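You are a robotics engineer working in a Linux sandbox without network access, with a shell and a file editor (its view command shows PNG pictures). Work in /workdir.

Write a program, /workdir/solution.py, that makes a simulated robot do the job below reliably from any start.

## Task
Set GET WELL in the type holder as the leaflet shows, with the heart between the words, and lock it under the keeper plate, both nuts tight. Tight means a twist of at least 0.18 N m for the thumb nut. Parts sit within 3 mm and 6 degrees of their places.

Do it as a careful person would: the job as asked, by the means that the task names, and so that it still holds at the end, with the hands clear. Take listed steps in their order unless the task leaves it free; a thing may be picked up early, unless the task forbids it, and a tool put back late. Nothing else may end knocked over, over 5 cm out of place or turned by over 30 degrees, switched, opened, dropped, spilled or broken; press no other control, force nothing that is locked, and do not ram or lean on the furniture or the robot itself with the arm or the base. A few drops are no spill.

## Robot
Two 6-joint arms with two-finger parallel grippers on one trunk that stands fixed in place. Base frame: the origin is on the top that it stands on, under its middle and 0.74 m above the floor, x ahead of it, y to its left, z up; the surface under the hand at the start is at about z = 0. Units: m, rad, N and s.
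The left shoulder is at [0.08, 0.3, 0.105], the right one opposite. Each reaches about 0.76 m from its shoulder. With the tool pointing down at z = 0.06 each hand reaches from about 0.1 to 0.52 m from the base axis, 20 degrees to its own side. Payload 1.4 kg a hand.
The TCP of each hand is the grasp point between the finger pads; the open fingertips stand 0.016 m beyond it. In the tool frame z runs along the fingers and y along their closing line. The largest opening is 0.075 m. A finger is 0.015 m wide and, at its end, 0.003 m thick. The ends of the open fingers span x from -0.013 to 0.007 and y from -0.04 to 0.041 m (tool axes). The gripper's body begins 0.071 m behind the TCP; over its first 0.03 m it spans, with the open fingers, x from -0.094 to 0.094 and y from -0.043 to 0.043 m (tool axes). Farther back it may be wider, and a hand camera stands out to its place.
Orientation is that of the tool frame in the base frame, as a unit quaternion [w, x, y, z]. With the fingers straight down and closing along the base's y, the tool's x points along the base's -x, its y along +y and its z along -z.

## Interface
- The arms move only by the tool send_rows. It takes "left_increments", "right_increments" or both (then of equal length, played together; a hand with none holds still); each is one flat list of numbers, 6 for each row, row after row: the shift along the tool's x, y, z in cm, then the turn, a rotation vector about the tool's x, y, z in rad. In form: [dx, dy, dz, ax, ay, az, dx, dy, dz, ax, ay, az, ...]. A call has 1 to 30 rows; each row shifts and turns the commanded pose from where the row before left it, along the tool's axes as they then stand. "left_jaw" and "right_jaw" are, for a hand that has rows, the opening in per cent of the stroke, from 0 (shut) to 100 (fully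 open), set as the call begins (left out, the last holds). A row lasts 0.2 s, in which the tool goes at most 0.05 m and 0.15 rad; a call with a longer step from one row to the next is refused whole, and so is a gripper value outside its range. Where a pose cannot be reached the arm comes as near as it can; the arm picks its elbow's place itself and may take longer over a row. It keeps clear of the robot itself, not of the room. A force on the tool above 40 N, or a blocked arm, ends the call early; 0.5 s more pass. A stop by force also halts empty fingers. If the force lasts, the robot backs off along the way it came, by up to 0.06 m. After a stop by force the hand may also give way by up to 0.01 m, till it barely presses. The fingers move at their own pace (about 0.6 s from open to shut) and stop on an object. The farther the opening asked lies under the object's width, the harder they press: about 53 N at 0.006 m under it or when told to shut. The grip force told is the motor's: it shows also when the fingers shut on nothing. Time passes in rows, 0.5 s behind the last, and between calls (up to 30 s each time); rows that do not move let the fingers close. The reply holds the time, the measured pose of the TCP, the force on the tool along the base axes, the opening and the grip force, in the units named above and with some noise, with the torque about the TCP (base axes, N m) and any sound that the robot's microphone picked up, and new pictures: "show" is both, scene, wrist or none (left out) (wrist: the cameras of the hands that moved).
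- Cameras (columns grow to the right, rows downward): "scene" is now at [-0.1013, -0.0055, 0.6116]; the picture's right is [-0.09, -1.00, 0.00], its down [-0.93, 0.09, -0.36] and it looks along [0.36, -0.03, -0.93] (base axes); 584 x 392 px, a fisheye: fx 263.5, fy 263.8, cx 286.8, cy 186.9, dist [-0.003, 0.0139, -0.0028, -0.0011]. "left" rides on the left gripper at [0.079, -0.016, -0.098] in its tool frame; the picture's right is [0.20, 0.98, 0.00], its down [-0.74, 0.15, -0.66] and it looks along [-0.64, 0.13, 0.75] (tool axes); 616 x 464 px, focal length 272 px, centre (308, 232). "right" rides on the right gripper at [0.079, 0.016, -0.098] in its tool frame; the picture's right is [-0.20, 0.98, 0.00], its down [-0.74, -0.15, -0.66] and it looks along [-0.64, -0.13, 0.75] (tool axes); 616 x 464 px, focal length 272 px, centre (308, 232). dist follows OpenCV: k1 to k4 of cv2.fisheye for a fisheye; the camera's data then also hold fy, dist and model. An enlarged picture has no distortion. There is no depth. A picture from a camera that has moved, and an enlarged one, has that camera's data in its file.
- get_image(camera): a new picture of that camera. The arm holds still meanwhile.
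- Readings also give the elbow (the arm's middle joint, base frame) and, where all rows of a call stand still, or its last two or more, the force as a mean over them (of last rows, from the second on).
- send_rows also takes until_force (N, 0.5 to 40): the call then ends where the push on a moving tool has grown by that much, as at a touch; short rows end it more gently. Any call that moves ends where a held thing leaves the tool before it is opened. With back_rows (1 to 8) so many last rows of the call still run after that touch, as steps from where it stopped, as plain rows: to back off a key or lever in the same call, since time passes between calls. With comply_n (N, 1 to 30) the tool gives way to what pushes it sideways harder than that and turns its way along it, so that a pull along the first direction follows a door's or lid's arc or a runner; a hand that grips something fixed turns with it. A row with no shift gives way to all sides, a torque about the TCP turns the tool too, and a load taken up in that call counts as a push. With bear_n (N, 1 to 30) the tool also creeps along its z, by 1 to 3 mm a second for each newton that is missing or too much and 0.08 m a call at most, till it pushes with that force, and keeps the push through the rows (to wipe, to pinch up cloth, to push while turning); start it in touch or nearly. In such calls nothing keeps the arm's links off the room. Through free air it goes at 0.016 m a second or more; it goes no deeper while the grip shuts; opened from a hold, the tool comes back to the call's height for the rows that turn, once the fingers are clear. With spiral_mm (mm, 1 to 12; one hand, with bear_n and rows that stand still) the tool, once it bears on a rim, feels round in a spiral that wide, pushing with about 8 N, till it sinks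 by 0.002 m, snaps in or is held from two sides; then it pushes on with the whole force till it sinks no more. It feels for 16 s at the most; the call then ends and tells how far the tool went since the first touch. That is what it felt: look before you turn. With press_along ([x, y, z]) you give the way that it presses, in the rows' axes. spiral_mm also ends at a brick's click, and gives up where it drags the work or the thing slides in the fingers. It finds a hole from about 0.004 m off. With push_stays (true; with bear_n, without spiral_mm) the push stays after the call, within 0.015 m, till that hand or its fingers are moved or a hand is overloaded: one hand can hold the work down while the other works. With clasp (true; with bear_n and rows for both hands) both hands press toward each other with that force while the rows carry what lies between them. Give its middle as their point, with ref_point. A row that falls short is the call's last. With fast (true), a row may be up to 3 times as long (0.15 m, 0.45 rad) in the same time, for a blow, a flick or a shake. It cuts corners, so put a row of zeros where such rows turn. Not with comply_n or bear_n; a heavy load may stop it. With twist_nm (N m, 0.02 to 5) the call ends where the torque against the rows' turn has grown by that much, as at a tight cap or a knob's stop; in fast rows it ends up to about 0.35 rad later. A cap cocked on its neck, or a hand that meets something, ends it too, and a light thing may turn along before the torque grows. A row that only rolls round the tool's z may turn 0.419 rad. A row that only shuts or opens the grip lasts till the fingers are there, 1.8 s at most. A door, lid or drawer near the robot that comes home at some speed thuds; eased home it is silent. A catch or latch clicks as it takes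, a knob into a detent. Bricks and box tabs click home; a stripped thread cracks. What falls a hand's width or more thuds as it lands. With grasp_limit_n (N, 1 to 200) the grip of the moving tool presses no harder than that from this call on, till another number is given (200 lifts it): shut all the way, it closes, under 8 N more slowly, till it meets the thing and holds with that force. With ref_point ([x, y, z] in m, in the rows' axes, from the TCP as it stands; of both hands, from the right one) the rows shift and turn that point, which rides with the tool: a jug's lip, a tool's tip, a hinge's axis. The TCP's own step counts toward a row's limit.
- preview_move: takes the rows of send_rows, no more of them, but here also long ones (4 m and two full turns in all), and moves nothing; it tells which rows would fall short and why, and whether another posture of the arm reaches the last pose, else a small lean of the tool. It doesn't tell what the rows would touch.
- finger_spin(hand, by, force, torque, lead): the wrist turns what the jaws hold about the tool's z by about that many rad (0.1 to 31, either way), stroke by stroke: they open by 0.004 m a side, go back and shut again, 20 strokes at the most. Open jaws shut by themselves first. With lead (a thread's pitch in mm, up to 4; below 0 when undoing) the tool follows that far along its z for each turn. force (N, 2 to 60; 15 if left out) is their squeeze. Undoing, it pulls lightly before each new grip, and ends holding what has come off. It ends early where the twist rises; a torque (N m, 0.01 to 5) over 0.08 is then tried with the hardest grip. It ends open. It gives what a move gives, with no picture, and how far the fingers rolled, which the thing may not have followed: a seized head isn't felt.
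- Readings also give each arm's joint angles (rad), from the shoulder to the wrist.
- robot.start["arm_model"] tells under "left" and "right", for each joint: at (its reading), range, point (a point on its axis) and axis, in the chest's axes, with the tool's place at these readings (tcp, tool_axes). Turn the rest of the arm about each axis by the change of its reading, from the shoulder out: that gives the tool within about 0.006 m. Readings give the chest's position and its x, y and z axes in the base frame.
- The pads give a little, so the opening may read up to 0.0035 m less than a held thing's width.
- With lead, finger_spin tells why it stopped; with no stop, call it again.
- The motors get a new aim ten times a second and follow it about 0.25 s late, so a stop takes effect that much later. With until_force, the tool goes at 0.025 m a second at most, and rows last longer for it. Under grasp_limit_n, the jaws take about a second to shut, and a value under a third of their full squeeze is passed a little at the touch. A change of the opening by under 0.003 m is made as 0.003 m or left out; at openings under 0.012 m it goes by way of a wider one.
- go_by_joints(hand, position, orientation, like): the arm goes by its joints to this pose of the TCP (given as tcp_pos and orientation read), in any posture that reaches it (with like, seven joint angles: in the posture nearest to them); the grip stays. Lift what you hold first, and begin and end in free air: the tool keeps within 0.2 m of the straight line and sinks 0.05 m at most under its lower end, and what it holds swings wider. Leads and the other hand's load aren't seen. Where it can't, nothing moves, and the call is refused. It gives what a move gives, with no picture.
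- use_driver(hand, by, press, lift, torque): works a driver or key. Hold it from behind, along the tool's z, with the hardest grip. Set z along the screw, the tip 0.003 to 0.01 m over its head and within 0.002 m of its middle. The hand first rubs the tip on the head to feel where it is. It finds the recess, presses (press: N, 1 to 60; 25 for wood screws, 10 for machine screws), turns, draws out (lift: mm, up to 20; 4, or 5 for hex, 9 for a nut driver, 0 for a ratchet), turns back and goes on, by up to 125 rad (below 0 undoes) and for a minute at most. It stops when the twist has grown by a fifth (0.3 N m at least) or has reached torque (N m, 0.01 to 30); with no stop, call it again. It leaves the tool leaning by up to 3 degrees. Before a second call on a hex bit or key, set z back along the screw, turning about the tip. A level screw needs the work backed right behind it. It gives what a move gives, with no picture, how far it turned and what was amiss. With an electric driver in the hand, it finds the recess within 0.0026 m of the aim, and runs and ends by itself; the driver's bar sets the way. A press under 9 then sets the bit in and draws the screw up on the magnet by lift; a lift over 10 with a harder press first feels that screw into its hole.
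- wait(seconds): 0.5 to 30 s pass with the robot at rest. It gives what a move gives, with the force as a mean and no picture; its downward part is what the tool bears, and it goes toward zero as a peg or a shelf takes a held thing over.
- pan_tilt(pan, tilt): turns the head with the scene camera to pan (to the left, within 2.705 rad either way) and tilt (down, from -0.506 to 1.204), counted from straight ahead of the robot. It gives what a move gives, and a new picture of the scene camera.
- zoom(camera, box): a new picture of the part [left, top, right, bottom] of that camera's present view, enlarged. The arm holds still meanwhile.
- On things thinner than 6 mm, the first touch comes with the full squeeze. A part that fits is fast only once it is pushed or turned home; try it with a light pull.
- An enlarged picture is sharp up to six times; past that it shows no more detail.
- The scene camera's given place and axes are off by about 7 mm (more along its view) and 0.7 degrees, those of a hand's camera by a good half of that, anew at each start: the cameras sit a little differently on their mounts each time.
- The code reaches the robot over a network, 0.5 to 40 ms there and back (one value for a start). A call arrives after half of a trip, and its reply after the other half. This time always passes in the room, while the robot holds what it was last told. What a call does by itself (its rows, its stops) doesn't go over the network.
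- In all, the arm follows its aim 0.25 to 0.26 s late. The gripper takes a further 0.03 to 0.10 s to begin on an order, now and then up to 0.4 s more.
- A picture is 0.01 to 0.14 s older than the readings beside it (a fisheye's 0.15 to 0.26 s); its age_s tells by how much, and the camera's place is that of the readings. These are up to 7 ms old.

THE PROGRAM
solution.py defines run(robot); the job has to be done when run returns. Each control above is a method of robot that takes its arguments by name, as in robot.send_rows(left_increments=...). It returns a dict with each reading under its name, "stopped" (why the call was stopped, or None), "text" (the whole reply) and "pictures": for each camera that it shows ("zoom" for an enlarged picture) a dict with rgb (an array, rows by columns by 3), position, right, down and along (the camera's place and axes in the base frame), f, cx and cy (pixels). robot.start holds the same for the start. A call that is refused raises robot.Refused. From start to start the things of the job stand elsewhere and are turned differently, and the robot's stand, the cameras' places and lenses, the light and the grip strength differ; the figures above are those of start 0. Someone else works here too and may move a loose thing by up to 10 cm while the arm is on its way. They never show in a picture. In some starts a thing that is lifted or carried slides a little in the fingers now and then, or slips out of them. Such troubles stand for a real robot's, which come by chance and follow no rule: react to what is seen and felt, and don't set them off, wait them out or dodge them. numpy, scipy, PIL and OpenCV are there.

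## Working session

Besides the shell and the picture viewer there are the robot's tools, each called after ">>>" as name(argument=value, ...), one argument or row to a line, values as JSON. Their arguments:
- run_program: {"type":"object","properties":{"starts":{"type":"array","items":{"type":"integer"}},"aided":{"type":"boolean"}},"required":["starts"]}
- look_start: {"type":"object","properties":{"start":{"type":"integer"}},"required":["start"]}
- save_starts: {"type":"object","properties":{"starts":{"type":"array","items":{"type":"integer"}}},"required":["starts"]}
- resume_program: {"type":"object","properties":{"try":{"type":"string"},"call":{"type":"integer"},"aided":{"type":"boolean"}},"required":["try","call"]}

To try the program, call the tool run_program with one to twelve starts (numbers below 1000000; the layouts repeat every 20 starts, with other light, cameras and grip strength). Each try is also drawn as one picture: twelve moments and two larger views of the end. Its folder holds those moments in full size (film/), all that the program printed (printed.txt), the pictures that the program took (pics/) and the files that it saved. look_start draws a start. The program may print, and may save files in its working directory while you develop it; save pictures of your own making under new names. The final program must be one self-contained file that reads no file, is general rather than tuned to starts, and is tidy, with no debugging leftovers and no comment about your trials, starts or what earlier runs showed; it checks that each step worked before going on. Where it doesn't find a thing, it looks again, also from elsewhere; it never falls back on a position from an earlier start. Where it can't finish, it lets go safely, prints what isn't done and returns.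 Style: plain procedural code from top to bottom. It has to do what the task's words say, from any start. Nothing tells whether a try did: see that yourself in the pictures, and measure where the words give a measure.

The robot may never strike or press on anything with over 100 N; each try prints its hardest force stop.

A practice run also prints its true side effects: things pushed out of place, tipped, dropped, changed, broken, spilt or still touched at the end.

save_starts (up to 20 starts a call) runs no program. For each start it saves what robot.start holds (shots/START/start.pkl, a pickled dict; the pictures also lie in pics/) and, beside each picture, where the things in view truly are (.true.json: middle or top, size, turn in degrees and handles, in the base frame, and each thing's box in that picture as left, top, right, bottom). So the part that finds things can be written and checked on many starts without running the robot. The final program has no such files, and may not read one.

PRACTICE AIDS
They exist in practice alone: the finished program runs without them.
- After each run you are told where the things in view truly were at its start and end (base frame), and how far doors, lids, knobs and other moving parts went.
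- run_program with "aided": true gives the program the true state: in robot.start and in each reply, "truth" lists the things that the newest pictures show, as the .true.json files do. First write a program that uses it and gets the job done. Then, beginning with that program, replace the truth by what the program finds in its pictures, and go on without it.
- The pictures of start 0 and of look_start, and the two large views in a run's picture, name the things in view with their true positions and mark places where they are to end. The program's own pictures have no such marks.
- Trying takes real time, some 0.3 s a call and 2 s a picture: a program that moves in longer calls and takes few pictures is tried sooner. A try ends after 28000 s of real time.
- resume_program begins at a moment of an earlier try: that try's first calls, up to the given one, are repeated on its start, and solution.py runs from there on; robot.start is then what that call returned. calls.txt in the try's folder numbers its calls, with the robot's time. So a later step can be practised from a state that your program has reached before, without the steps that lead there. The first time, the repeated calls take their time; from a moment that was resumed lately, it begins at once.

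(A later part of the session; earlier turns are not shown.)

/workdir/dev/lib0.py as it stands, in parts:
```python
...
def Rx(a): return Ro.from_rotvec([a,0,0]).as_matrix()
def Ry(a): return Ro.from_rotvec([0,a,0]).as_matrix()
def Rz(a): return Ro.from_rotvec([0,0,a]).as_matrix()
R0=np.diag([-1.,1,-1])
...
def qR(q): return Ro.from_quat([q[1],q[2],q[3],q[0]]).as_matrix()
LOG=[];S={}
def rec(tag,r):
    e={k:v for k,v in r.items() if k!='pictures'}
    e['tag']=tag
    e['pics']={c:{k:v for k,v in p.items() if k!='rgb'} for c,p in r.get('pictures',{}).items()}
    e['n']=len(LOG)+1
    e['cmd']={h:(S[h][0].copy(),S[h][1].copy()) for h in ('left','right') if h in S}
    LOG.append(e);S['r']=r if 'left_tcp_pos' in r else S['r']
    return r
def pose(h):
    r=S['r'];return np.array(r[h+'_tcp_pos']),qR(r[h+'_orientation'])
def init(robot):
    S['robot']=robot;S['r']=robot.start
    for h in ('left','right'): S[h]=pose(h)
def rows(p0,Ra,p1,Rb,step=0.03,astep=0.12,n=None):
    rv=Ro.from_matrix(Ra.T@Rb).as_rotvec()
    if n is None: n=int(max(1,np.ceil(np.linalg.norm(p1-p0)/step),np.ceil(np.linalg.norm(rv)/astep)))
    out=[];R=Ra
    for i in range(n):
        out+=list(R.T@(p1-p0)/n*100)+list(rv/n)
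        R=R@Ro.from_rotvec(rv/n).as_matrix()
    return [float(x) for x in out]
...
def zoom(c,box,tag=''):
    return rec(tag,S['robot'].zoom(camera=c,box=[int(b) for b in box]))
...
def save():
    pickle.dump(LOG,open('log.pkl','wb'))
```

View /tmp/a.png

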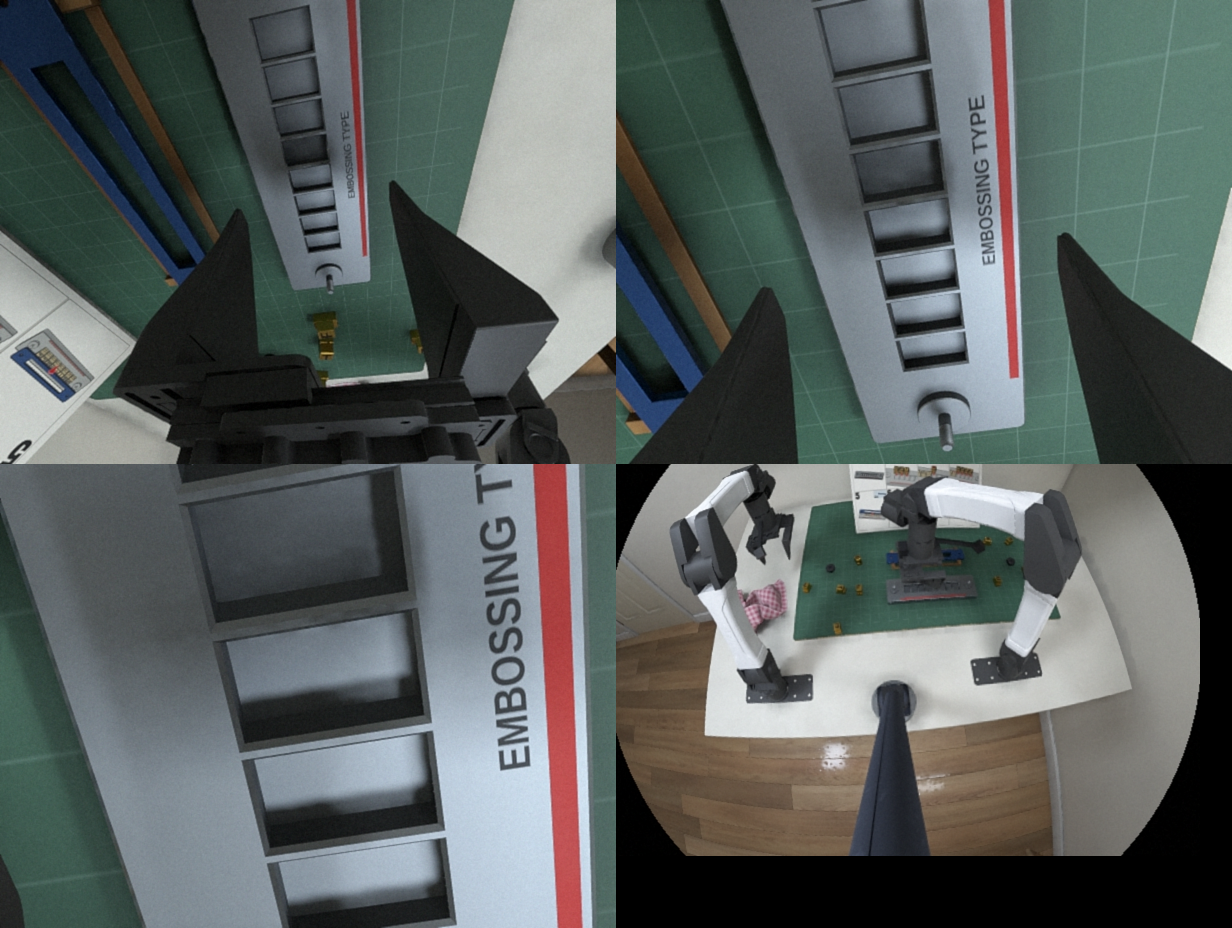

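View /tmp/b.png

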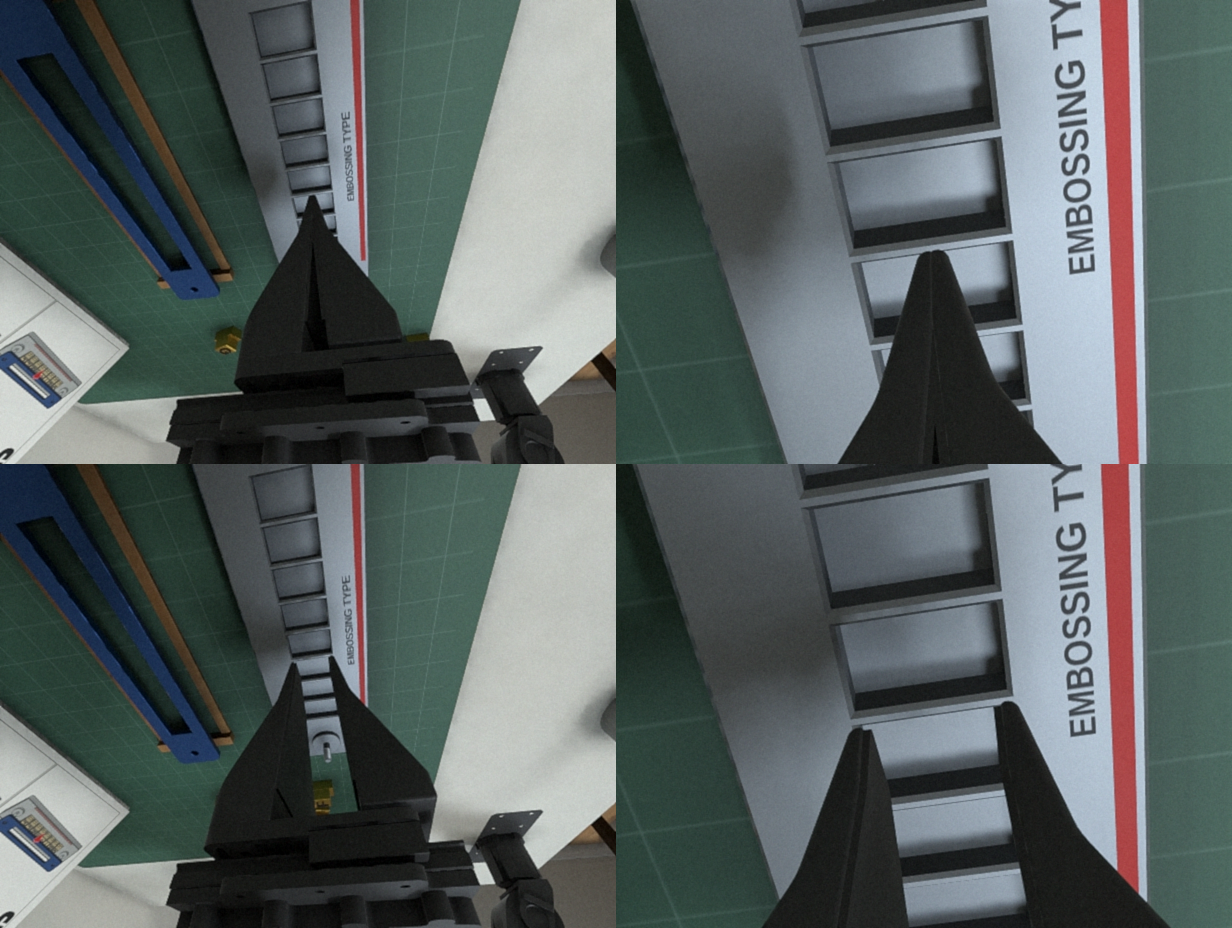

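View /tmp/c.png

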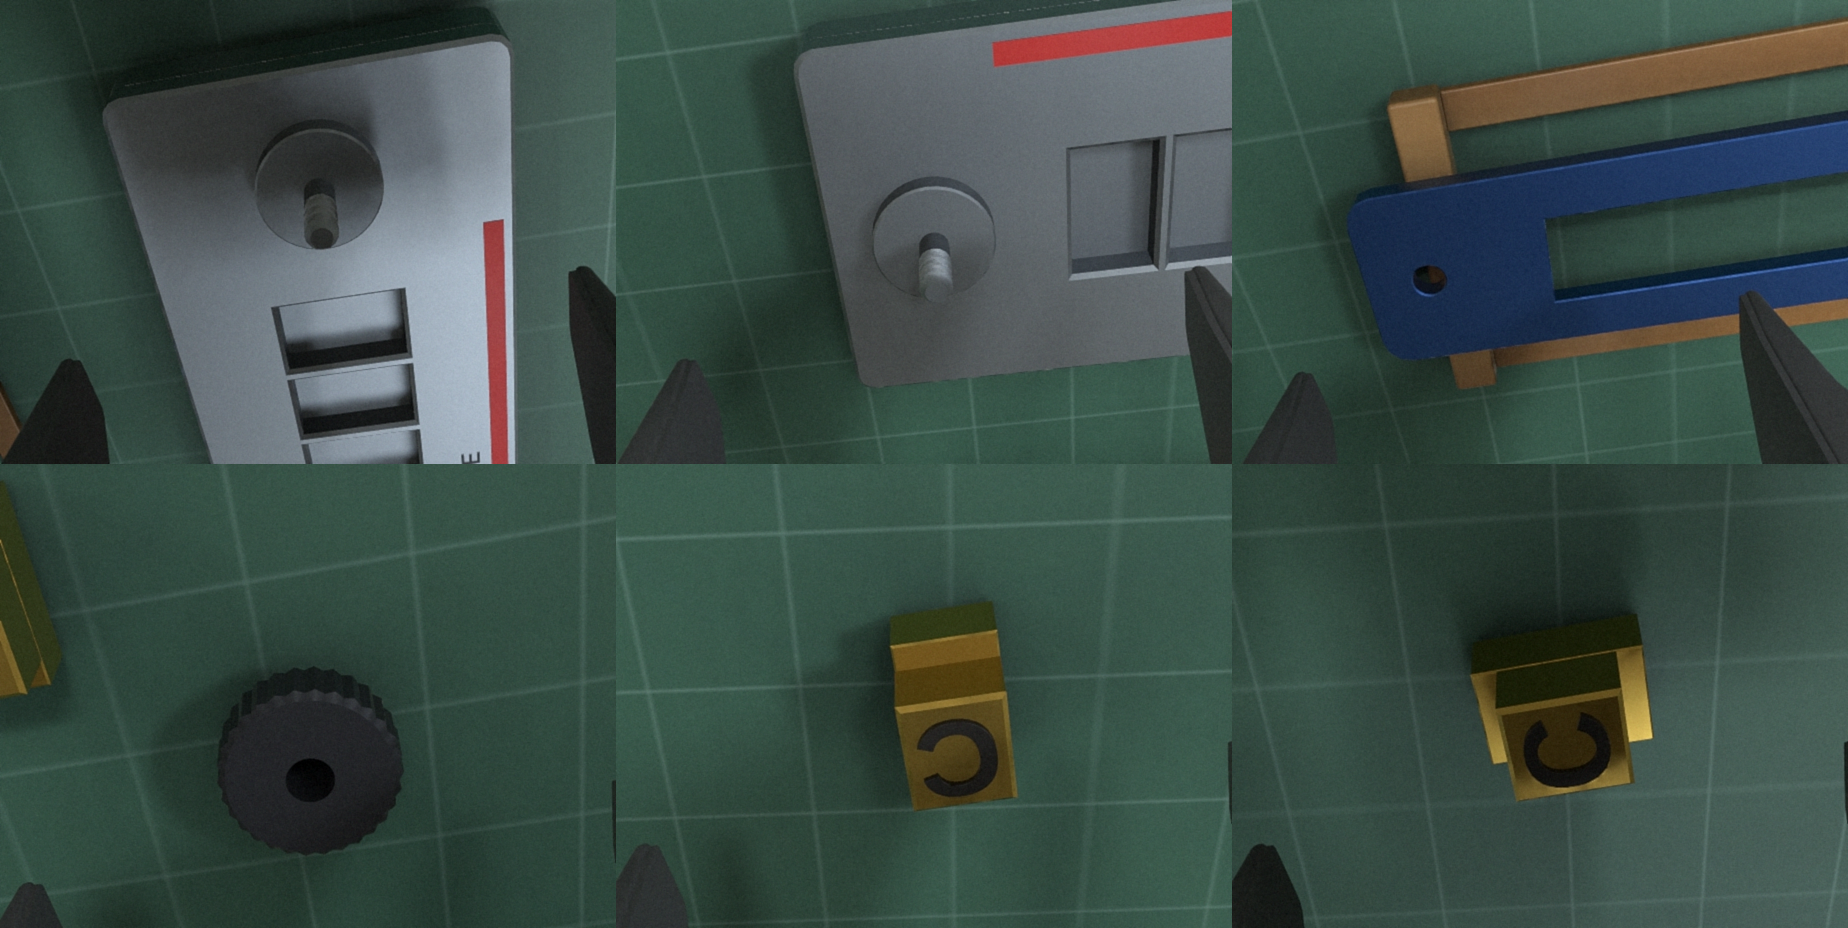

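```bash
cd /workdir/dev; cat >> lib0.py <<'E'
BASE={'left':np.array([0.06,0.3,0.]),'right':np.array([0.06,-0.3,0.])}
def fk(h,a):
    """a: azimuth, shoulder, elbow, pitch, side, roll (about up)"""
    az,q2,q4,q5,b,rho=a
    A=Rz(az)
    e=np.array([0.02,0,0.105])+Ry(q2)@[0,0,0.264]
    w=e+Ry(q2+q4-np.pi/2)@[0.245,0,0.06]
    P=Ry(q2+q4+q5-np.pi)
    c=w+P@[0,0,-0.074]
    R=A@P@Rx(b)@Rz(rho)@R0
    return BASE[h]+A@c+R@[0.044,0,0.1662],R
def ik(h,p,R):
    c=p-R@[0.044,0,0.1662]-BASE[h]
    az=np.arctan2(c[1],c[0])
    M=Rz(-az)@R@R0
    b=-np.arcsin(M[1,2]);th=np.arctan2(M[0,2],M[2,2]);rho=np.arctan2(M[1,0],M[1,1])
    w=np.array([np.hypot(c[0],c[1])-0.02,0,c[2]-0.105])-Ry(th)@[0,0,-0.074]
    d=np.hypot(w[0],w[2]);l1=0.264;l2=np.hypot(0.245,0.06)
    if d>l1+l2: return None
    q2=np.arctan2(w[0],w[2])-np.arccos((l1*l1+d*d-l2*l2)/(2*l1*d))
    q4=np.pi-np.arccos((l1*l1+l2*l2-d*d)/(2*l1*l2))+np.arctan2(0.06,0.245)
    return np.array([az,q2,q4,th+np.pi-q2-q4,b,rho])
def joints(h,r):
    q=r[h+'_joint angles'];s=1 if h=='right' else -1
    return np.array([s*q[0],q[1],q[3],q[4],-s*(q[5]-np.pi/2),-s*q[6]])
E
cat > a1.py <<'E'
from lib0 import *
L=pickle.load(open('../runs/004_start0/log.pkl','rb'))
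h='right'
for e in L:
    if h+'_tcp_pos' not in e: continue
    q=joints(h,e);qm=ik(h,np.array(e[h+'_tcp_pos']),qR(e[h+'_orientation']));qc=ik(h,*e['cmd'][h])
    print(e['n'],e['tag'],e['time'],((q-qc)*1000).round(0),((qm-q)*1000).round(0),q)
E
python3 a1.py | cut -c1-150
```

```text
1 still 1.2 [-0. -1. -0. -1.  2.  0.] [0. 0. 1. 0. 0. 0.] [ 0.01    0.443   1.285   1.424   0.0118 -0.016 ]
2 a 3.1 [ -9.  18. -16.  17.  14. -25.] [ 0. -0.  1.  0. -1.  1.] [0.414  0.197  1.614  1.349  0.0138 0.337 ]
3 b 5.1 [ -8. -12. -12.  12.  11. -34.] [ 1. -0.  0. -2. -0. -1.] [0.71   0.192  1.648  1.29   0.0108 0.819 ]
4 b 6.7 [ -6. -10. -12.  12.  11. -12.] [ 1. -0. -1. -0. -0.  0.] [0.712  0.194  1.648  1.29   0.0108 0.841 ]
5 c 7.7 [ -4. -11. -21.  39.  11. -13.] [ 1. -1.  2. -3. -1. -1.] [0.714  0.209  1.759  1.18   0.0108 0.84  ]
8 dx 8.5 [ -2. -14. -18.  15.  11. -12.] [-1.  2.  0.  1.  0.  0.] [0.714  0.209  1.759  1.157  0.0108 0.843 ]
9 dx 9.3 [  0. -14. -14.  14.  11. -12.] [-0. -0.  2. -1. -2. -2.] [0.714  0.211  1.759  1.157  0.0108 0.845 ]
10 dx 10.1 [  0. -12. -11.  14.  11. -14.] [ 1.  0.  2. -0. -0.  1.] [0.712  0.216  1.759  1.157  0.0108 0.845 ]
11 dx 10.8 [  2. -13.  -7.  13.   9. -15.] [ 1.  1.  2. -0. -0.  1.] [0.712  0.218  1.759  1.157  0.0088 0.846 ]
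12 dx 11.6 [  2. -14.  -4.  12.   9. -13.] [ 0.  1.  1. -0. -1. -1.] [0.71   0.22   1.759  1.157  0.0088 0.85  ]
13 -dx 12.3 [  0.  -9.  -7.  13.   9. -11.] [ 1. -1.  2. -1. -1.  1.] [0.71   0.222  1.759  1.157  0.0088 0.85  ]
14 -dx 13.1 [  0.  -6. -11.  14.   9.  -9.] [ 1. -1.  1. -0. -1. -0.] [0.712  0.222  1.759  1.157  0.0088 0.85  ]
15 -dx 13.8 [ -2.  -5. -12.  14.   9.  -7.] [ 2.  1. -1. -0. -1. -0.] [0.712  0.22   1.761  1.157  0.0088 0.85  ]
16 -dx 14.6 [ -2.  -3. -16.  15.   9.  -5.] [ 1.  1. -1.  0. -1. -1.] [0.714  0.22   1.761  1.157  0.0088 0.85  ]
17 -dx 15.3 [ -4.   0. -17.  14.   9.  -3.] [ 1.  0. -0.  0. -1. -0.] [0.714  0.22   1.763  1.155  0.0088 0.85  ]
18 dy 16.1 [ -4.  -2. -12.  13.   9.  -1.] [-2.  1. -2.  1.  1.  1.] [0.716  0.22   1.765  1.155  0.0088 0.85  ]
19 dy 16.8 [-7. -5. -9. 12.  9.  2.] [-1.  1. -1.  0.  1.  0.] [0.716  0.22   1.765  1.155  0.0088 0.85  ]
20 dy 17.6 [-6. -5. -6. 12.  9.  4.] [-0. -1. -2.  1.  1. -1.] [0.719  0.222  1.765  1.155  0.0088 0.85  ]
21 dy 18.3 [-4. -8. -3. 11.  9.  4.] [-2. -2. -0. -0.  1.  2.] [0.723  0.222  1.765  1.155  0.0088 0.848 ]
22 dy 19.1 [ -6. -10.  -2.  11.   9.   7.] [ 0. -2.  2. -0. -1.  1.] [0.723  0.222  1.763  1.155  0.0088 0.848 ]
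23 -dy 19.8 [-4. -8. -3. 11.  9.  4.] [ 0. -2.  0. -0. -1.  1.] [0.723  0.222  1.765  1.155  0.0088 0.848 ]
24 -dy 20.6 [-2. -5. -6. 12.  9.  4.] [ 0. -2.  0. -1. -1. -1.] [0.723  0.222  1.765  1.155  0.0088 0.85  ]
25 -dy 21.3 [ 0. -3. -9. 12.  9.  2.] [-0. -2.  1. -1. -1. -0.] [0.723  0.222  1.765  1.155  0.0088 0.85  ]
26 -dy 22.1 [  1.  -0. -12.  13.   9.  -1.] [ 0. -2.  1. -1. -1. -1.] [0.721  0.222  1.765  1.155  0.0088 0.85  ]
27 -dy 22.8 [  3.   2. -15.  14.   9.  -3.] [-0. -2.  1. -1. -1.  0.] [0.721  0.222  1.765  1.155  0.0088 0.85  ]
28 dz 23.6 [  3.   3. -12.  10.   9.  -3.] [-0. -2. -0. -0. -1. -0.] [0.721  0.222  1.765  1.155  0.0088 0.85  ]
29 dz 24.3 [ 3.  4. -9.  6.  9. -3.] [-0. -2. -0. -0. -1. -3.] [0.721  0.222  1.765  1.155  0.0088 0.85  ]
30 dz 25.1 [ 1.  4. -6.  4.  9. -3.] [ 0. -0. -2.  0.  1. -1.] [0.719  0.222  1.765  1.157  0.0088 0.85  ]
31 dz 25.8 [ 1.  3. -3.  0.  9. -3.] [ 0.  1. -1.  1.  1. -1.] [0.719  0.22   1.765  1.157  0.0088 0.85  ]
32 dz 26.6 [ 1.  4.  1. -2.  9. -3.] [ 1.  0. -0. -2. -1. -2.] [0.719  0.22   1.765  1.159  0.0088 0.85  ]
33 -dz 27.3 [ 1.  3. -3.  0.  9. -3.] [ 0.  1. -1.  1.  1. -1.] [0.719  0.22   1.765  1.157  0.0088 0.85  ]
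34 -dz 28.1 [ 1.  2. -6.  4.  9. -3.] [-0.  2. -2.  1.  1. -1.] [0.719  0.22   1.765  1.157  0.0088 0.85  ]
35 -dz 28.8 [ 1.  4. -9.  8.  9. -3.] [ 1. -2.  0. -2. -1. -1.] [0.719  0.222  1.765  1.157  0.0088 0.85  ]
36 -dz 29.6 [  1.   3. -12.  10.   9.  -3.] [ 1. -2.  0. -0. -1. -0.] [0.719  0.222  1.765  1.155  0.0088 0.85  ]
37 -dz 30.3 [  1.   2. -15.  14.   9.  -3.] [ 1. -2.  0. -0. -1. -0.] [0.719  0.222  1.765  1.155  0.0088 0.85  ]
38 shut 31.9 [ 1.  7. 17. -5.  9. -3.] [-0.  0. -1. -1. -2. -1.] [0.719  0.22   1.765  1.175  0.0088 0.85  ]
40 j 33.7 [ 1.  7. 15. -5.  9. -3.] [-0.  1. -1. -1. -2. -1.] [0.719  0.22   1.763  1.175  0.0088 0.85  ]
42 stud 35.3 [  7.  17. -19.  12.   2. -19.] [-1.  0. -1.  1.  1.  1.] [0.426  0.016  1.967  1.168  0.0018 1.133 ]
44 stud 39.0 [ 9. -6.  8.  6. -0. 20.] [ 0.  0.  2. -2. -0.  1.] [ 0.23    0.099   1.883   1.168  -0.0002 -0.201 ]
46 plate 40.8 [ 11. -17.  16. -12.  -0. -16.] [-0. -1.  1. -1. -1. -1.] [ 0.204   0.564   1.307   1.257  -0.0002 -0.209 ]
48 nut 43.0 [  3.  16.  -4.   8. -10. -17.] [ 1. -1.  2. -1. -1. -1.] [-0.255   0.494   1.445   1.223  -0.0102  0.241 ]
50 C 44.6 [ -6.  10. -13.  18.  -3.  10.] [-1.  0. -1.  1. -1.  1.] [-0.087   0.162   1.89    1.105  -0.0032  0.213 ]
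52 C 48.2 [ -7.  17. -14.  10.  -2. -18.] [ 1.  0. -1. -0.  1. -0.] [ 0.047  -0.017   2.086   1.086  -0.0022  1.621 ]
```

```bash
cd /workdir/dev; df -h /workdir | tail -1; cat > io0.py <<'E'
import json,glob,os,pickle,cv2,numpy as np
def loadpic(f):
    p=json.load(open(f[:-4]+'.json'));p={k:(np.array(v) if isinstance(v,list) else v) for k,v in p.items()}
    p['rgb']=cv2.imread(f)[:,:,::-1].copy();p['file']=f
    return p
def loadrun(d):
    L=pickle.load(open(d+'/log.pkl','rb'))
    fs=sorted([f for f in glob.glob(d+'/pics/*.png') if not os.path.basename(f).startswith('000')],key=lambda f:int(os.path.basename(f).split('_')[0]))
    by={}
    for f in fs: by.setdefault(os.path.basename(f)[:-4].split('_')[1],[]).append(f)
    last=None
    for e in L:
        if 'left_tcp_pos' in e: last=e
        e['last']=last
        e['files']={c:by[c].pop(0) for c in e['pics']}
    return L
E
cat > grid0.py <<'E'
import numpy as np,cv2
from scipy.spatial.transform import Rotation as Ro
from scipy.ndimage import map_coordinates
PITCH=0.025;MAT=0.006
def cam(p):
    R=np.c_[p['right'],p['down'],p['along']];u,_,v=np.linalg.svd(R)
    return np.array(p['position'],float),u@v
def mat_mask(rgb):
    f=cv2.GaussianBlur(rgb.astype(np.float32),(0,0),1.5)+2
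    r,g,b=f[...,0],f[...,1],f[...,2]
    return (g>1.17*r)&(b>0.6*g)&(b<1.05*g)
def ridges(p):
    s=float(np.clip(0.6+p['f']/600,1.0,2.6))
    rgb=p['rgb'];g=np.log(rgb.astype(np.float32).sum(2)+20)
    g=cv2.GaussianBlur(g,(0,0),s)
    k=int(2*round(2*s)+1)
    m=cv2.erode(mat_mask(rgb).astype(np.uint8),np.ones((k,k),np.uint8),borderValue=0)>0
    if m.sum()<2000: return np.zeros((0,2)),np.zeros((0,2))
    d=lambda a,x,y:cv2.Sobel(a,cv2.CV_32F,x,y,ksize=1 ,scale=0.5 if x+y==1 else 1)
    gx,gy,xx,yy=d(g,1,0),d(g,0,1),d(g,2,0),d(g,0,2);xy=d(gx,0,1)
    a=cv2.GaussianBlur(xx-yy,(0,0),1.5*s);b=cv2.GaussianBlur(2*xy,(0,0),1.5*s)
    th=0.5*np.arctan2(-b,-a);nx,ny=np.cos(th),np.sin(th)
    c=xx*nx*nx+2*xy*nx*ny+yy*ny*ny
    t=-(gx*nx+gy*ny)/np.minimum(c,-1e-9)
    st=np.hypot(a,b)
    ok=m&(c<0)&(np.abs(t*nx)<=0.5)&(np.abs(t*ny)<=0.5)&(st>2.0*np.percentile(st[m],40))&(-c>0.6*st)
    y,x=np.nonzero(ok)
    return np.c_[x+(t*nx)[ok],y+(t*ny)[ok]],np.c_[-ny[ok],nx[ok]]
def rays(p,uv): return np.c_[(uv[:,0]+OFF-p['cx'])/p['f'],(uv[:,1]+OFF-p['cy'])/p['f'],np.ones(len(uv))]
OFF=0.5
def fit_grid(p,pos,R,yaw,dbg=False,freef=False):
    uv,tan=ridges(p)
    if len(uv)<150: return None
    if len(uv)>4000:
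        i=np.linspace(0,len(uv)-1,4000).astype(int);uv,tan=uv[i],tan[i]
    v=rays(p,uv);t3=np.c_[tan,np.zeros(len(v))]
    n=np.cross(v,t3);n/=np.linalg.norm(n,axis=1)[:,None]
    R=Ro.from_rotvec([0,0,-yaw]).as_matrix()@R
    for sc in (0.15,0.1,0.06,0.04,0.03,0.03):
        w=n@R.T;fam=(np.abs(w[:,1])<np.abs(w[:,0])).astype(int)
        r=w[np.arange(len(w)),fam];J=np.cross(w,np.eye(3)[fam])
        W=1/(1+(r/sc)**2)**2
        dx=np.linalg.solve((J.T*W)@J+np.eye(3)*1.0,-(J.T*W)@r)
        R=Ro.from_rotvec(dx).as_matrix()@R
    d=v@R.T;ok=(np.abs(r)<0.12)&(d[:,2]<-0.35*np.linalg.norm(d,axis=1))
    v,d,ax,t3=v[ok],d[ok],1-fam[ok],t3[ok]
    if min((ax==0).sum(),(ax==1).sum())<40: return None
    I=np.arange(len(v))
    u=-d[I,ax]/d[:,2];wt=(-d[:,2]/np.linalg.norm(d,axis=1))**2
    hs=pos[2]-MAT+np.arange(-0.02,0.02,0.0005)
    Z=np.array([(np.exp(2j*np.pi*np.outer(hs,u[ax==a])/PITCH)*wt[ax==a]).sum(1) for a in (0,1)])
    k=np.argmax(np.abs(Z).sum(0));c=np.r_[-np.angle(Z[:,k])/2/np.pi*PITCH,hs[k]]
    fs=1.
    for sc in (0.003,0.002,0.001,0.0007,0.0005,0.0003,0.0003,0.0003):
        vv=v*[fs,fs,1]
        d=vv@R.T;u=-d[I,ax]/d[:,2]
        r=c[ax]+c[2]*u;r-=np.round(r/PITCH)*PITCH
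        g=np.eye(3)[ax]*(-c[2]/d[:,2])[:,None];g[:,2]=-c[2]*u/d[:,2]
        s=np.linalg.norm((g@R)[:,:2],axis=1)/0.12
        J=np.c_[np.cross(d,g),np.eye(2)[ax],u,((g@R)[:,:2]*v[:,:2]).sum(1)*freef]/s[:,None];r=r/s
        W=1/(1+(r/sc)**2)**2
        H=(J.T*W)@J+np.diag([1e-6]*3+[1e-6]*3+[1e-9])
        dx=np.linalg.solve(H,-(J.T*W)@r)
        R=Ro.from_rotvec(dx[:3]).as_matrix()@R;c+=dx[3:6];fs+=dx[6]
    inl=np.abs(r)<0.0004
    sd=np.sqrt(np.diag(np.linalg.inv(H)))*np.sqrt((W*r*r).sum()/W.sum())
    return dict(R=R,c=c,n=inl.sum(),frac=inl.mean(),rms=np.sqrt((r[inl]**2).mean()),sd=sd,fs=fs,uv=uv[ok],inl=inl)
E
cat > a2.py <<'E'
from lib0 import *
from io0 import *
from grid0 import *
import time
L=loadrun('../runs/004_start0')
for e in L:
    for c,f in e['files'].items():
        if c=='scene': continue
        p=loadpic(f);pos,R=cam(p);t=time.time()
        g=fit_grid(p,pos,R,0,freef=(c!='zoom'))
        if g is None: print(f,None);continue
        print(e['n'],f[-13:],'rot',np.degrees(Ro.from_matrix(g['R']@R.T).as_rotvec()).round(2),'dz %.1f'%((g['c'][2]+MAT-pos[2])*1000),'dxy',(((g['c'][:2]-pos[:2]+0.0125)%0.025-0.0125)*1000).round(1),g['n'],'%.2f %.3f'%(g['frac'],g['rms']*1000),'sd',np.degrees(g['sd'][:3]).round(2),(g['sd'][5]*1000).round(2),'fs %.4f'%g['fs'],'%.2fs'%(time.time()-t))
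E
python3 a2.py
```

```text
/dev/vda        252G  1.5G   80G   2% /
2 002_right.png rot [0.58 0.3  2.49] dz 0.6 dxy [10.1 -1.7] 2046 0.88 0.116 sd [0.01 0.01 0.  ] 0.03 fs 0.9986 0.05s
3 003_right.png rot [0.1  0.17 2.31] dz 0.4 dxy [-12.4   3.7] 1791 0.86 0.129 sd [0.01 0.01 0.  ] 0.05 fs 0.9967 0.03s
5 005_right.png rot [0.13 0.31 2.6 ] dz 1.2 dxy [-11.6   2.6] 1619 0.83 0.123 sd [0.01 0.01 0.  ] 0.05 fs 0.9940 0.03s
6 /006_zoom.png rot [-0.07  0.34  2.59] dz 0.5 dxy [-11.6   4. ] 1722 0.79 0.069 sd [0.   0.01 0.  ] 0.01 fs 1.0000 0.03s
../runs/004_start0/pics/007_zoom.png None
38 042_right.png rot [0.25 0.11 2.89] dz 0.0 dxy [-11.4   4.4] 1623 0.85 0.120 sd [0.01 0.01 0.  ] 0.04 fs 0.9927 0.03s
39 /043_zoom.png rot [-1.77 -0.37  2.45] dz 6.4 dxy [2.3 9.1] 642 0.53 0.096 sd [0.1  0.07 0.04] 0.37 fs 1.0000 0.03s
40 044_right.png rot [0.23 0.16 2.9 ] dz 0.1 dxy [-11.3   4.3] 1575 0.84 0.126 sd [0.01 0.01 0.  ] 0.05 fs 0.9933 0.03s
41 /045_zoom.png rot [-6.24 -3.15  0.66] dz 21.8 dxy [-8.8 -5.9] 708 0.63 0.104 sd [0.08 0.07 0.04] 0.23 fs 1.0000 0.03s
42 046_right.png rot [0.41 0.05 2.89] dz 0.2 dxy [-11.8   6. ] 1668 0.80 0.120 sd [0.01 0.01 0.  ] 0.04 fs 0.9997 0.03s
43 /048_zoom.png rot [0.52 0.05 2.87] dz -0.1 dxy [-11.8   5.6] 1105 0.60 0.075 sd [0.02 0.02 0.01] 0.05 fs 1.0000 0.03s
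44 049_right.png rot [0.87 0.07 3.24] dz 1.5 dxy [ 3.5 -3.7] 2042 0.89 0.107 sd [0.   0.01 0.  ] 0.03 fs 1.0025 0.03s
45 /050_zoom.png rot [ 0.81 -0.1   3.12] dz 1.4 dxy [ 2.7 -3.4] 2039 0.74 0.031 sd [0.01 0.01 0.  ] 0.04 fs 1.0000 0.03s
46 051_right.png rot [ 0.81 -0.07  2.97] dz 2.1 dxy [ 3.1 -2.6] 2086 0.90 0.108 sd [0.   0.01 0.  ] 0.03 fs 0.9984 0.03s
47 /053_zoom.png rot [ 0.96 -0.23  2.99] dz 1.2 dxy [ 3.2 -3.2] 1820 0.69 0.064 sd [0.01 0.01 0.  ] 0.02 fs 1.0000 0.03s
48 054_right.png rot [ 1.28 -0.24  2.75] dz 1.4 dxy [ 3.6 -3.2] 2065 0.87 0.107 sd [0.01 0.01 0.  ] 0.03 fs 0.9996 0.03s
49 /055_zoom.png rot [ 1.1  -0.58  2.78] dz 0.3 dxy [ 3.  -2.7] 1935 0.70 0.044 sd [0.01 0.01 0.  ] 0.02 fs 1.0000 0.04s
50 056_right.png rot [ 1.08 -0.07  2.76] dz 1.0 dxy [ 4.6 -4.7] 2200 0.88 0.101 sd [0.   0.01 0.  ] 0.03 fs 1.0029 0.03s
51 /057_zoom.png rot [ 1.27 -0.09  2.83] dz 1.2 dxy [ 4.3 -5.4] 2174 0.75 0.044 sd [0.01 0.01 0.  ] 0.02 fs 1.0000 0.03s
52 058_right.png rot [ 0.7  -0.27  2.52] dz -0.5 dxy [-11.8   6. ] 2006 0.88 0.096 sd [0.01 0.   0.  ] 0.02 fs 1.0043 0.03s
53 /059_zoom.png rot [ 1.17 -0.29  2.44] dz -0.8 dxy [-12.    4.2] 2030 0.73 0.038 sd [0.01 0.01 0.  ] 0.02 fs 1.0000 0.03s
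```

```bash
cd /workdir/dev; cat > a3.py <<'E'
from lib0 import *
from io0 import *
from grid0 import *
from scipy.optimize import least_squares
import sys
L=loadrun(sys.argv[1])
D=[]
for e in L:
    for c,f in e['files'].items():
        if c=='scene': continue
        p=loadpic(f);pos,R=cam(p)
        g=fit_grid(p,pos,R,0)
        if g is None or g['frac']<0.66: continue
        v=rays(p,g['uv'][g['inl']]);d=v@g['R'].T;X=g['c'][:2]-g['c'][2]*d[:,:2]/d[:,2:]
        r=X-np.round(X/PITCH)*PITCH;ax=np.argmin(np.abs(r),1);I=np.arange(len(v))
        D.append((c,v[::2],ax[::2],(X-r)[I,ax][::2],g['R'],g['c']))
for kind in ('right','zoom'):
  DD=[d for d in D if d[0]==kind]
  for free in ([0,0,0,0,0,0],[1,0,0,0,0,0],[1,1,0,0,0,0],[1,1,1,1,0,0],[1,1,1,1,1,1]):
    def res(x):
        k=x[:6]*free;out=[]
        for i,(c,v,ax,t,R,c0) in enumerate(DD):
            y=x[6+6*i:12+6*i];vv=v.copy();vv[:,:2]+=k[2:4];r2=(vv[:,:2]**2).sum(1)
            vv[:,:2]*=(1+k[0]+k[1]*r2+k[4]*r2*r2)[:,None];vv[:,1]*=1+k[5]
            d=vv@(Ro.from_rotvec(y[:3]).as_matrix()@R).T;cc=c0+y[3:];I=np.arange(len(v))
            out.append((cc[ax]-cc[2]*d[I,ax]/d[:,2]-t)*1000*(-d[:,2]/np.linalg.norm(d,axis=1)))
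        return np.concatenate(out)
    s=least_squares(res,np.zeros(6+6*len(DD)),loss='cauchy',f_scale=0.1,max_nfev=15)
    print(kind,free,s.x[:6]*free,s.cost,np.median(np.abs(s.fun)))
E
python3 a3.py ../runs/004_start0
```

```text
right [0, 0, 0, 0, 0, 0] [ 0. -0. -0. -0. -0. -0.] 43.42126364315093 0.08563505700510435
right [1, 0, 0, 0, 0, 0] [-0.0002 -0.      0.      0.      0.     -0.    ] 43.41795896877592 0.08597811775428985
right [1, 1, 0, 0, 0, 0] [-0.0002  0.0005 -0.      0.      0.     -0.    ] 43.313174247635814 0.08542415334724268
right [1, 1, 1, 1, 0, 0] [ 0.0482  0.0005  0.0011  0.0384 -0.     -0.    ] 43.161186637746965 0.08591350598509953
right [1, 1, 1, 1, 1, 1] [ 0.0038  0.0023 -0.0015  0.1023 -0.0012 -0.078 ] 40.721729493769296 0.08149682392059489
zoom [0, 0, 0, 0, 0, 0] [ 0. -0.  0.  0.  0.  0.] 7.5662173814321285 0.031845387500377964
zoom [1, 0, 0, 0, 0, 0] [-0.0007  0.      0.     -0.      0.      0.    ] 7.557317532434953 0.031657618387252354
zoom [1, 1, 0, 0, 0, 0] [ 0.0007  0.0025 -0.      0.      0.      0.    ] 7.532234471872587 0.03168397895094992
zoom [1, 1, 1, 1, 0, 0] [-0.0155  0.0031  0.0008 -0.0151 -0.     -0.    ] 7.485475460960603 0.0314452414891266
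zoom [1, 1, 1, 1, 1, 1] [-0.0062  0.012  -0.0003  0.0625 -0.0127 -0.0577] 6.937850782881338 0.030086673748795287
```

```bash
cd /workdir/dev; cat > a4.py <<'E'
from lib0 import *
from io0 import *
from grid0 import *
from scipy.optimize import least_squares
from scipy.sparse import lil_matrix
import sys
L=loadrun(sys.argv[1])
D=[]
for e in L:
    for c,f in e['files'].items():
        if c=='scene': continue
        p=loadpic(f);pos,R=cam(p)
        g=fit_grid(p,pos,R,0)
        if g is None or g['frac']<0.66: continue
        ph=np.array([-0.005,0.01]) if 0 else np.array([0.0,0.0])
        # expected offset of camera in the grid frame
        exp=pos[:2]+(np.array([0.012,0.004]) if abs(R[0,2])<0.3 else np.array([0.003,-0.003]) if abs(R[1,2])<0.3 else np.array([0.009,-0.001]))
        g['c'][:2]+=np.round((exp-g['c'][:2])/PITCH)*PITCH
        v=rays(p,g['uv'][g['inl']]);d=v@g['R'].T;X=g['c'][:2]-g['c'][2]*d[:,:2]/d[:,2:]
        r=X-np.round(X/PITCH)*PITCH;ax=np.argmin(np.abs(r),1);I=np.arange(len(v))
        D.append((c,v[::2],ax[::2],np.round((X-r)[I,ax][::2]/PITCH).astype(int),g['R'],g['c'],R,pos))
def res(x,mode):
    out=[]
    for i,(c,v,ax,t,R,c0,_,_) in enumerate(D):
        y=x[101+6*i:107+6*i]
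        d=v@(Ro.from_rotvec(y[:3]).as_matrix()@R).T;cc=c0+y[3:];I=np.arange(len(v))
        tt=t*PITCH*(1+x[100]*(ax==0))+mode*x[np.where(ax==0,t,t+70)]
        out.append((cc[ax]-cc[2]*d[I,ax]/d[:,2]-tt)*1000*(-d[:,2]/np.linalg.norm(d,axis=1)))
    return np.concatenate(out+[x[:100]*300])
for mode in (0,1):
    s=least_squares(res,np.zeros(101+6*len(D)),loss='cauchy',f_scale=0.1,max_nfev=12,args=(mode,))
    print(s.x[100],s.cost,np.median(np.abs(s.fun)))
print((s.x[5:30]*1000).round(2));print((s.x[45:85]*1000).round(2))
for i,d in enumerate(D):
    y=s.x[101+6*i:107+6*i]
    print(d[0],np.degrees(Ro.from_matrix(Ro.from_rotvec(y[:3]).as_matrix()@d[4]@d[6].T).as_rotvec()).round(2),((d[5]+y[3:]+[0,0,MAT]-d[7])*1000).round(1))
E
python3 a4.py ../runs/004_start0
```

```text
0.0005654688279311612 50.80956552896202 0.057652179831489334
-0.0014255905465831288 40.805785912284584 0.04360116216126001
[ 0.    0.    0.    0.   -0.15 -0.13 -0.08 -0.02  0.03  0.09  0.09  0.1   0.12  0.13  0.16  0.14  0.17 -0.1   0.19 -0.15 -0.04 -0.44 -0.3   0.07 -0.  ]
[-0.    0.   -0.    0.    0.    0.2   0.35  0.24 -0.   -0.03  0.1   0.22  0.26  0.05 -0.11 -0.06  0.08  0.19  0.1  -0.15 -0.24 -0.14 -0.02  0.03 -0.11 -0.34
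  0.1  -0.49 -0.18 -0.23 -0.01  0.03 -0.52 -0.32  1.1   0.    0.    0.    0.    0.  ]
right [0.55 0.34 2.5 ] [10.  -1.4  0.3]
right [0.06 0.2  2.33] [12.3  4.3 -0.1]
right [-0.01  0.36  2.62] [13.2  3.6  0.6]
zoom [-0.08  0.34  2.61] [12.9  3.9  0.5]
right [0.09 0.17 2.92] [13.4  5.6 -0.7]
right [0.09 0.18 2.92] [13.4  5.4 -0.6]
right [0.42 0.1  2.91] [12.9  5.9  0.2]
right [ 0.86 -0.    3.24] [ 2.5 -3.6  1.6]
zoom [0.85 0.14 3.12] [ 2.8 -3.5  2.2]
right [ 0.82 -0.05  2.97] [ 2.9 -2.7  1.8]
zoom [ 0.83 -0.06  2.96] [ 3.  -2.7  1.7]
right [ 1.27 -0.28  2.75] [ 3.1 -3.1  1.1]
zoom [ 1.35 -0.17  2.84] [ 3.5 -3.4  1.3]
right [ 1.1  -0.11  2.76] [ 3.7 -4.6  1.2]
zoom [ 1.04 -0.23  2.74] [ 3.5 -4.4  0.8]
right [ 0.78 -0.23  2.52] [12.8  5.5 -0.1]
zoom [ 0.68 -0.23  2.46] [12.7  5.6  0.1]
```

```bash
cd /workdir/dev; cat >> lib0.py <<'E'
LO=np.array([-2.5,-1.5,0.06,-1.52,-1.5,-2.0]);HI=np.array([2.5,2.0,3.0,1.52,1.5,2.0])
def feas(h,p,R):
    q=ik(h,np.array(p,float),R)
    return q is not None and (q>LO).all() and (q<HI).all()
def cyl(h,p,R):
    c=p-R@[0.044,0,0.1662]-BASE[h];az=np.arctan2(c[1],c[0]);M=Rz(-az)@R@R0
    return np.array([az,np.hypot(c[0],c[1]),p[2],np.arctan2(M[0,2],M[2,2]),-np.arcsin(M[1,2]),np.arctan2(M[1,0],M[1,1])])
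def uncyl(h,c):
    R=Rz(c[0])@Ry(c[3])@Rx(c[4])@Rz(c[5])@R0
    p=BASE[h]+Rz(c[0])@[c[1],0,0]+R@[0.044,0,0.1662];p[2]=c[2]
    return p,R
def play(h,poses,tag='',hold=0,jaw=None,quiet=False,**kw):
    inc=[];p0,Ra=S[h]
    for p,R in poses:
        inc+=rows(p0,Ra,p,R,0.045,0.14);p0,Ra=p,R
    inc+=[0.]*6*hold
    if jaw is not None: kw[h+'_jaw']=jaw
    show=kw.pop('show',None)
    while inc:
        S[h]=(p0,Ra)
        if show and len(inc)<=180: kw['show']=show
        r=rec(tag,S['robot'].send_rows(**{h+'_increments':inc[:180]},**kw));inc=inc[180:]
    pm,Rm=pose(h)
    if not quiet: print(len(LOG),tag,'t',r['time'],'cmd',p0,'err mm',((pm-p0)*1000).round(1),'deg',np.degrees(Ro.from_matrix(Rm@Ra.T).as_rotvec()).round(2),'F',r[h+'_force'],'gap',r[h+'_finger_gap'],r['stopped'],[l for l in r['text'].split('\n') if ':' not in l])
    return r
def travel(h,p,R,tag='',via=None,**kw):
    a=cyl(h,*S[h]);b=cyl(h,np.array(p,float),R);pts=[a,b]
    if via is not None:
        a2=a.copy();b2=b.copy();a2[2]=max(a[2],via);b2[2]=max(b[2],via);pts=[a,a2,b2,b]
    out=[]
    for a,b in zip(pts,pts[1:]):
        d=np.abs(b-a);n=int(np.ceil(max((d[0]*0.45+d[1]+d[2])/0.04,(abs(b[0]+b[5]-a[0]-a[5])+d[3]+d[4])/0.13)))
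        out+=[uncyl(h,a+(b-a)*(i+1)/n) for i in range(n)]
    return play(h,out,tag,**kw)
E
cat > e2.py <<'E'
def hover(h,xy,z,rho):
    az=np.arctan2(*(np.array(xy)-BASE[h][:2])[::-1])
    for lean in (0,5,10,15,20,25,30):
        R=Rz(az)@Ry(-np.radians(lean))@Rz(np.radians(rho))@R0
        p=np.r_[xy,0.03]-R[:,2]*(z-0.03)
        if feas(h,p,R): return p,R
def run(robot):
    init(robot)
    try:
        robot.pan_tilt(pan=-0.25,tilt=1.15)
        LOG.append(dict(tag='pt',pics={'scene':{}},n=1))
        r=travel('right',*uncyl('right',np.array([0.9,0.3,0.14,0,0,0])),'park',show='scene')
        T={(t['name'],tuple(t['centre'][:2])) for t in r['truth']+robot.start['truth']} if isinstance(r['truth'],list) else r['truth']
        print(T)
        for h in ('right','left'):
            th=sorted([t for t in T if ('letter' in t[0] or t[0] in('heart','thumb nut')) and (t[1][1]<-0.1)==(h=='right')],key=lambda t:t[1][1])
            for k,(name,xy) in enumerate(th):
                for rho in ((-60,50) if k%2 else (70,-30)):
                    travel(h,*hover(h,xy,0.062,rho),name,via=0.075,hold=2,show='wrist')
                    zoom(h,[255,115,365,225],name)
            rng=np.random.default_rng(1)
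            for k in range(14):
                while 1:
                    c=np.array([rng.uniform(-0.5,0.9) if h=='right' else rng.uniform(-1.2,-0.5),rng.uniform(0.22,0.42),rng.uniform(0.085,0.13),rng.uniform(-0.4,0.3),rng.uniform(-0.3,0.3),rng.uniform(-1.8,1.8)])
                    p,R=uncyl(h,c)
                    if feas(h,p,R) and 0.24<p[0]<0.42: break
                travel(h,p,R,'rand',via=0.09,hold=2,show='wrist')
            # backlash: same place from either side
            c=np.array([0.1 if h=='right' else -0.7,0.32,0.085,0,0,0.6]);p,R=uncyl(h,c);q=ik(h,p,R)
            travel(h,p,R,'mid',via=0.09,hold=2)
            for sg in ([1]*6,[-1]*6,[1,-1,1,-1,1,-1],[-1,1,-1,1,-1,1]):
                play(h,[fk(h,q+np.array(sg)*0.05)]*2+[(p,R)],'side',hold=2,show='wrist')
            for sg in ([1]*6,[-1]*6,[1,-1,1,-1,1,-1]):
                B=np.array([8,16,17,14,10,14])*1e-3*sg
                play(h,[fk(h,q+np.array(sg)*0.05)]*2+[(p,R)],'side',hold=2)
                play(h,[fk(h,q+B*a) for a in (-2,-2,1.8,1.8,-1.6,-1.6,1.4,1.4,-1.2,-1.2,1.1,1.1,-1,-1,0.9,0.9,-0.7,-0.7,0)],'dither',hold=1,show='wrist')
            travel(h,*uncyl(h,np.array([-0.3 if h=='right' else 0.3,0.3,0.14,0,0,0])),'park',show='scene')
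    finally: save()
E
cat lib0.py e2.py > ../solution.py
```

```text
(no output)
```

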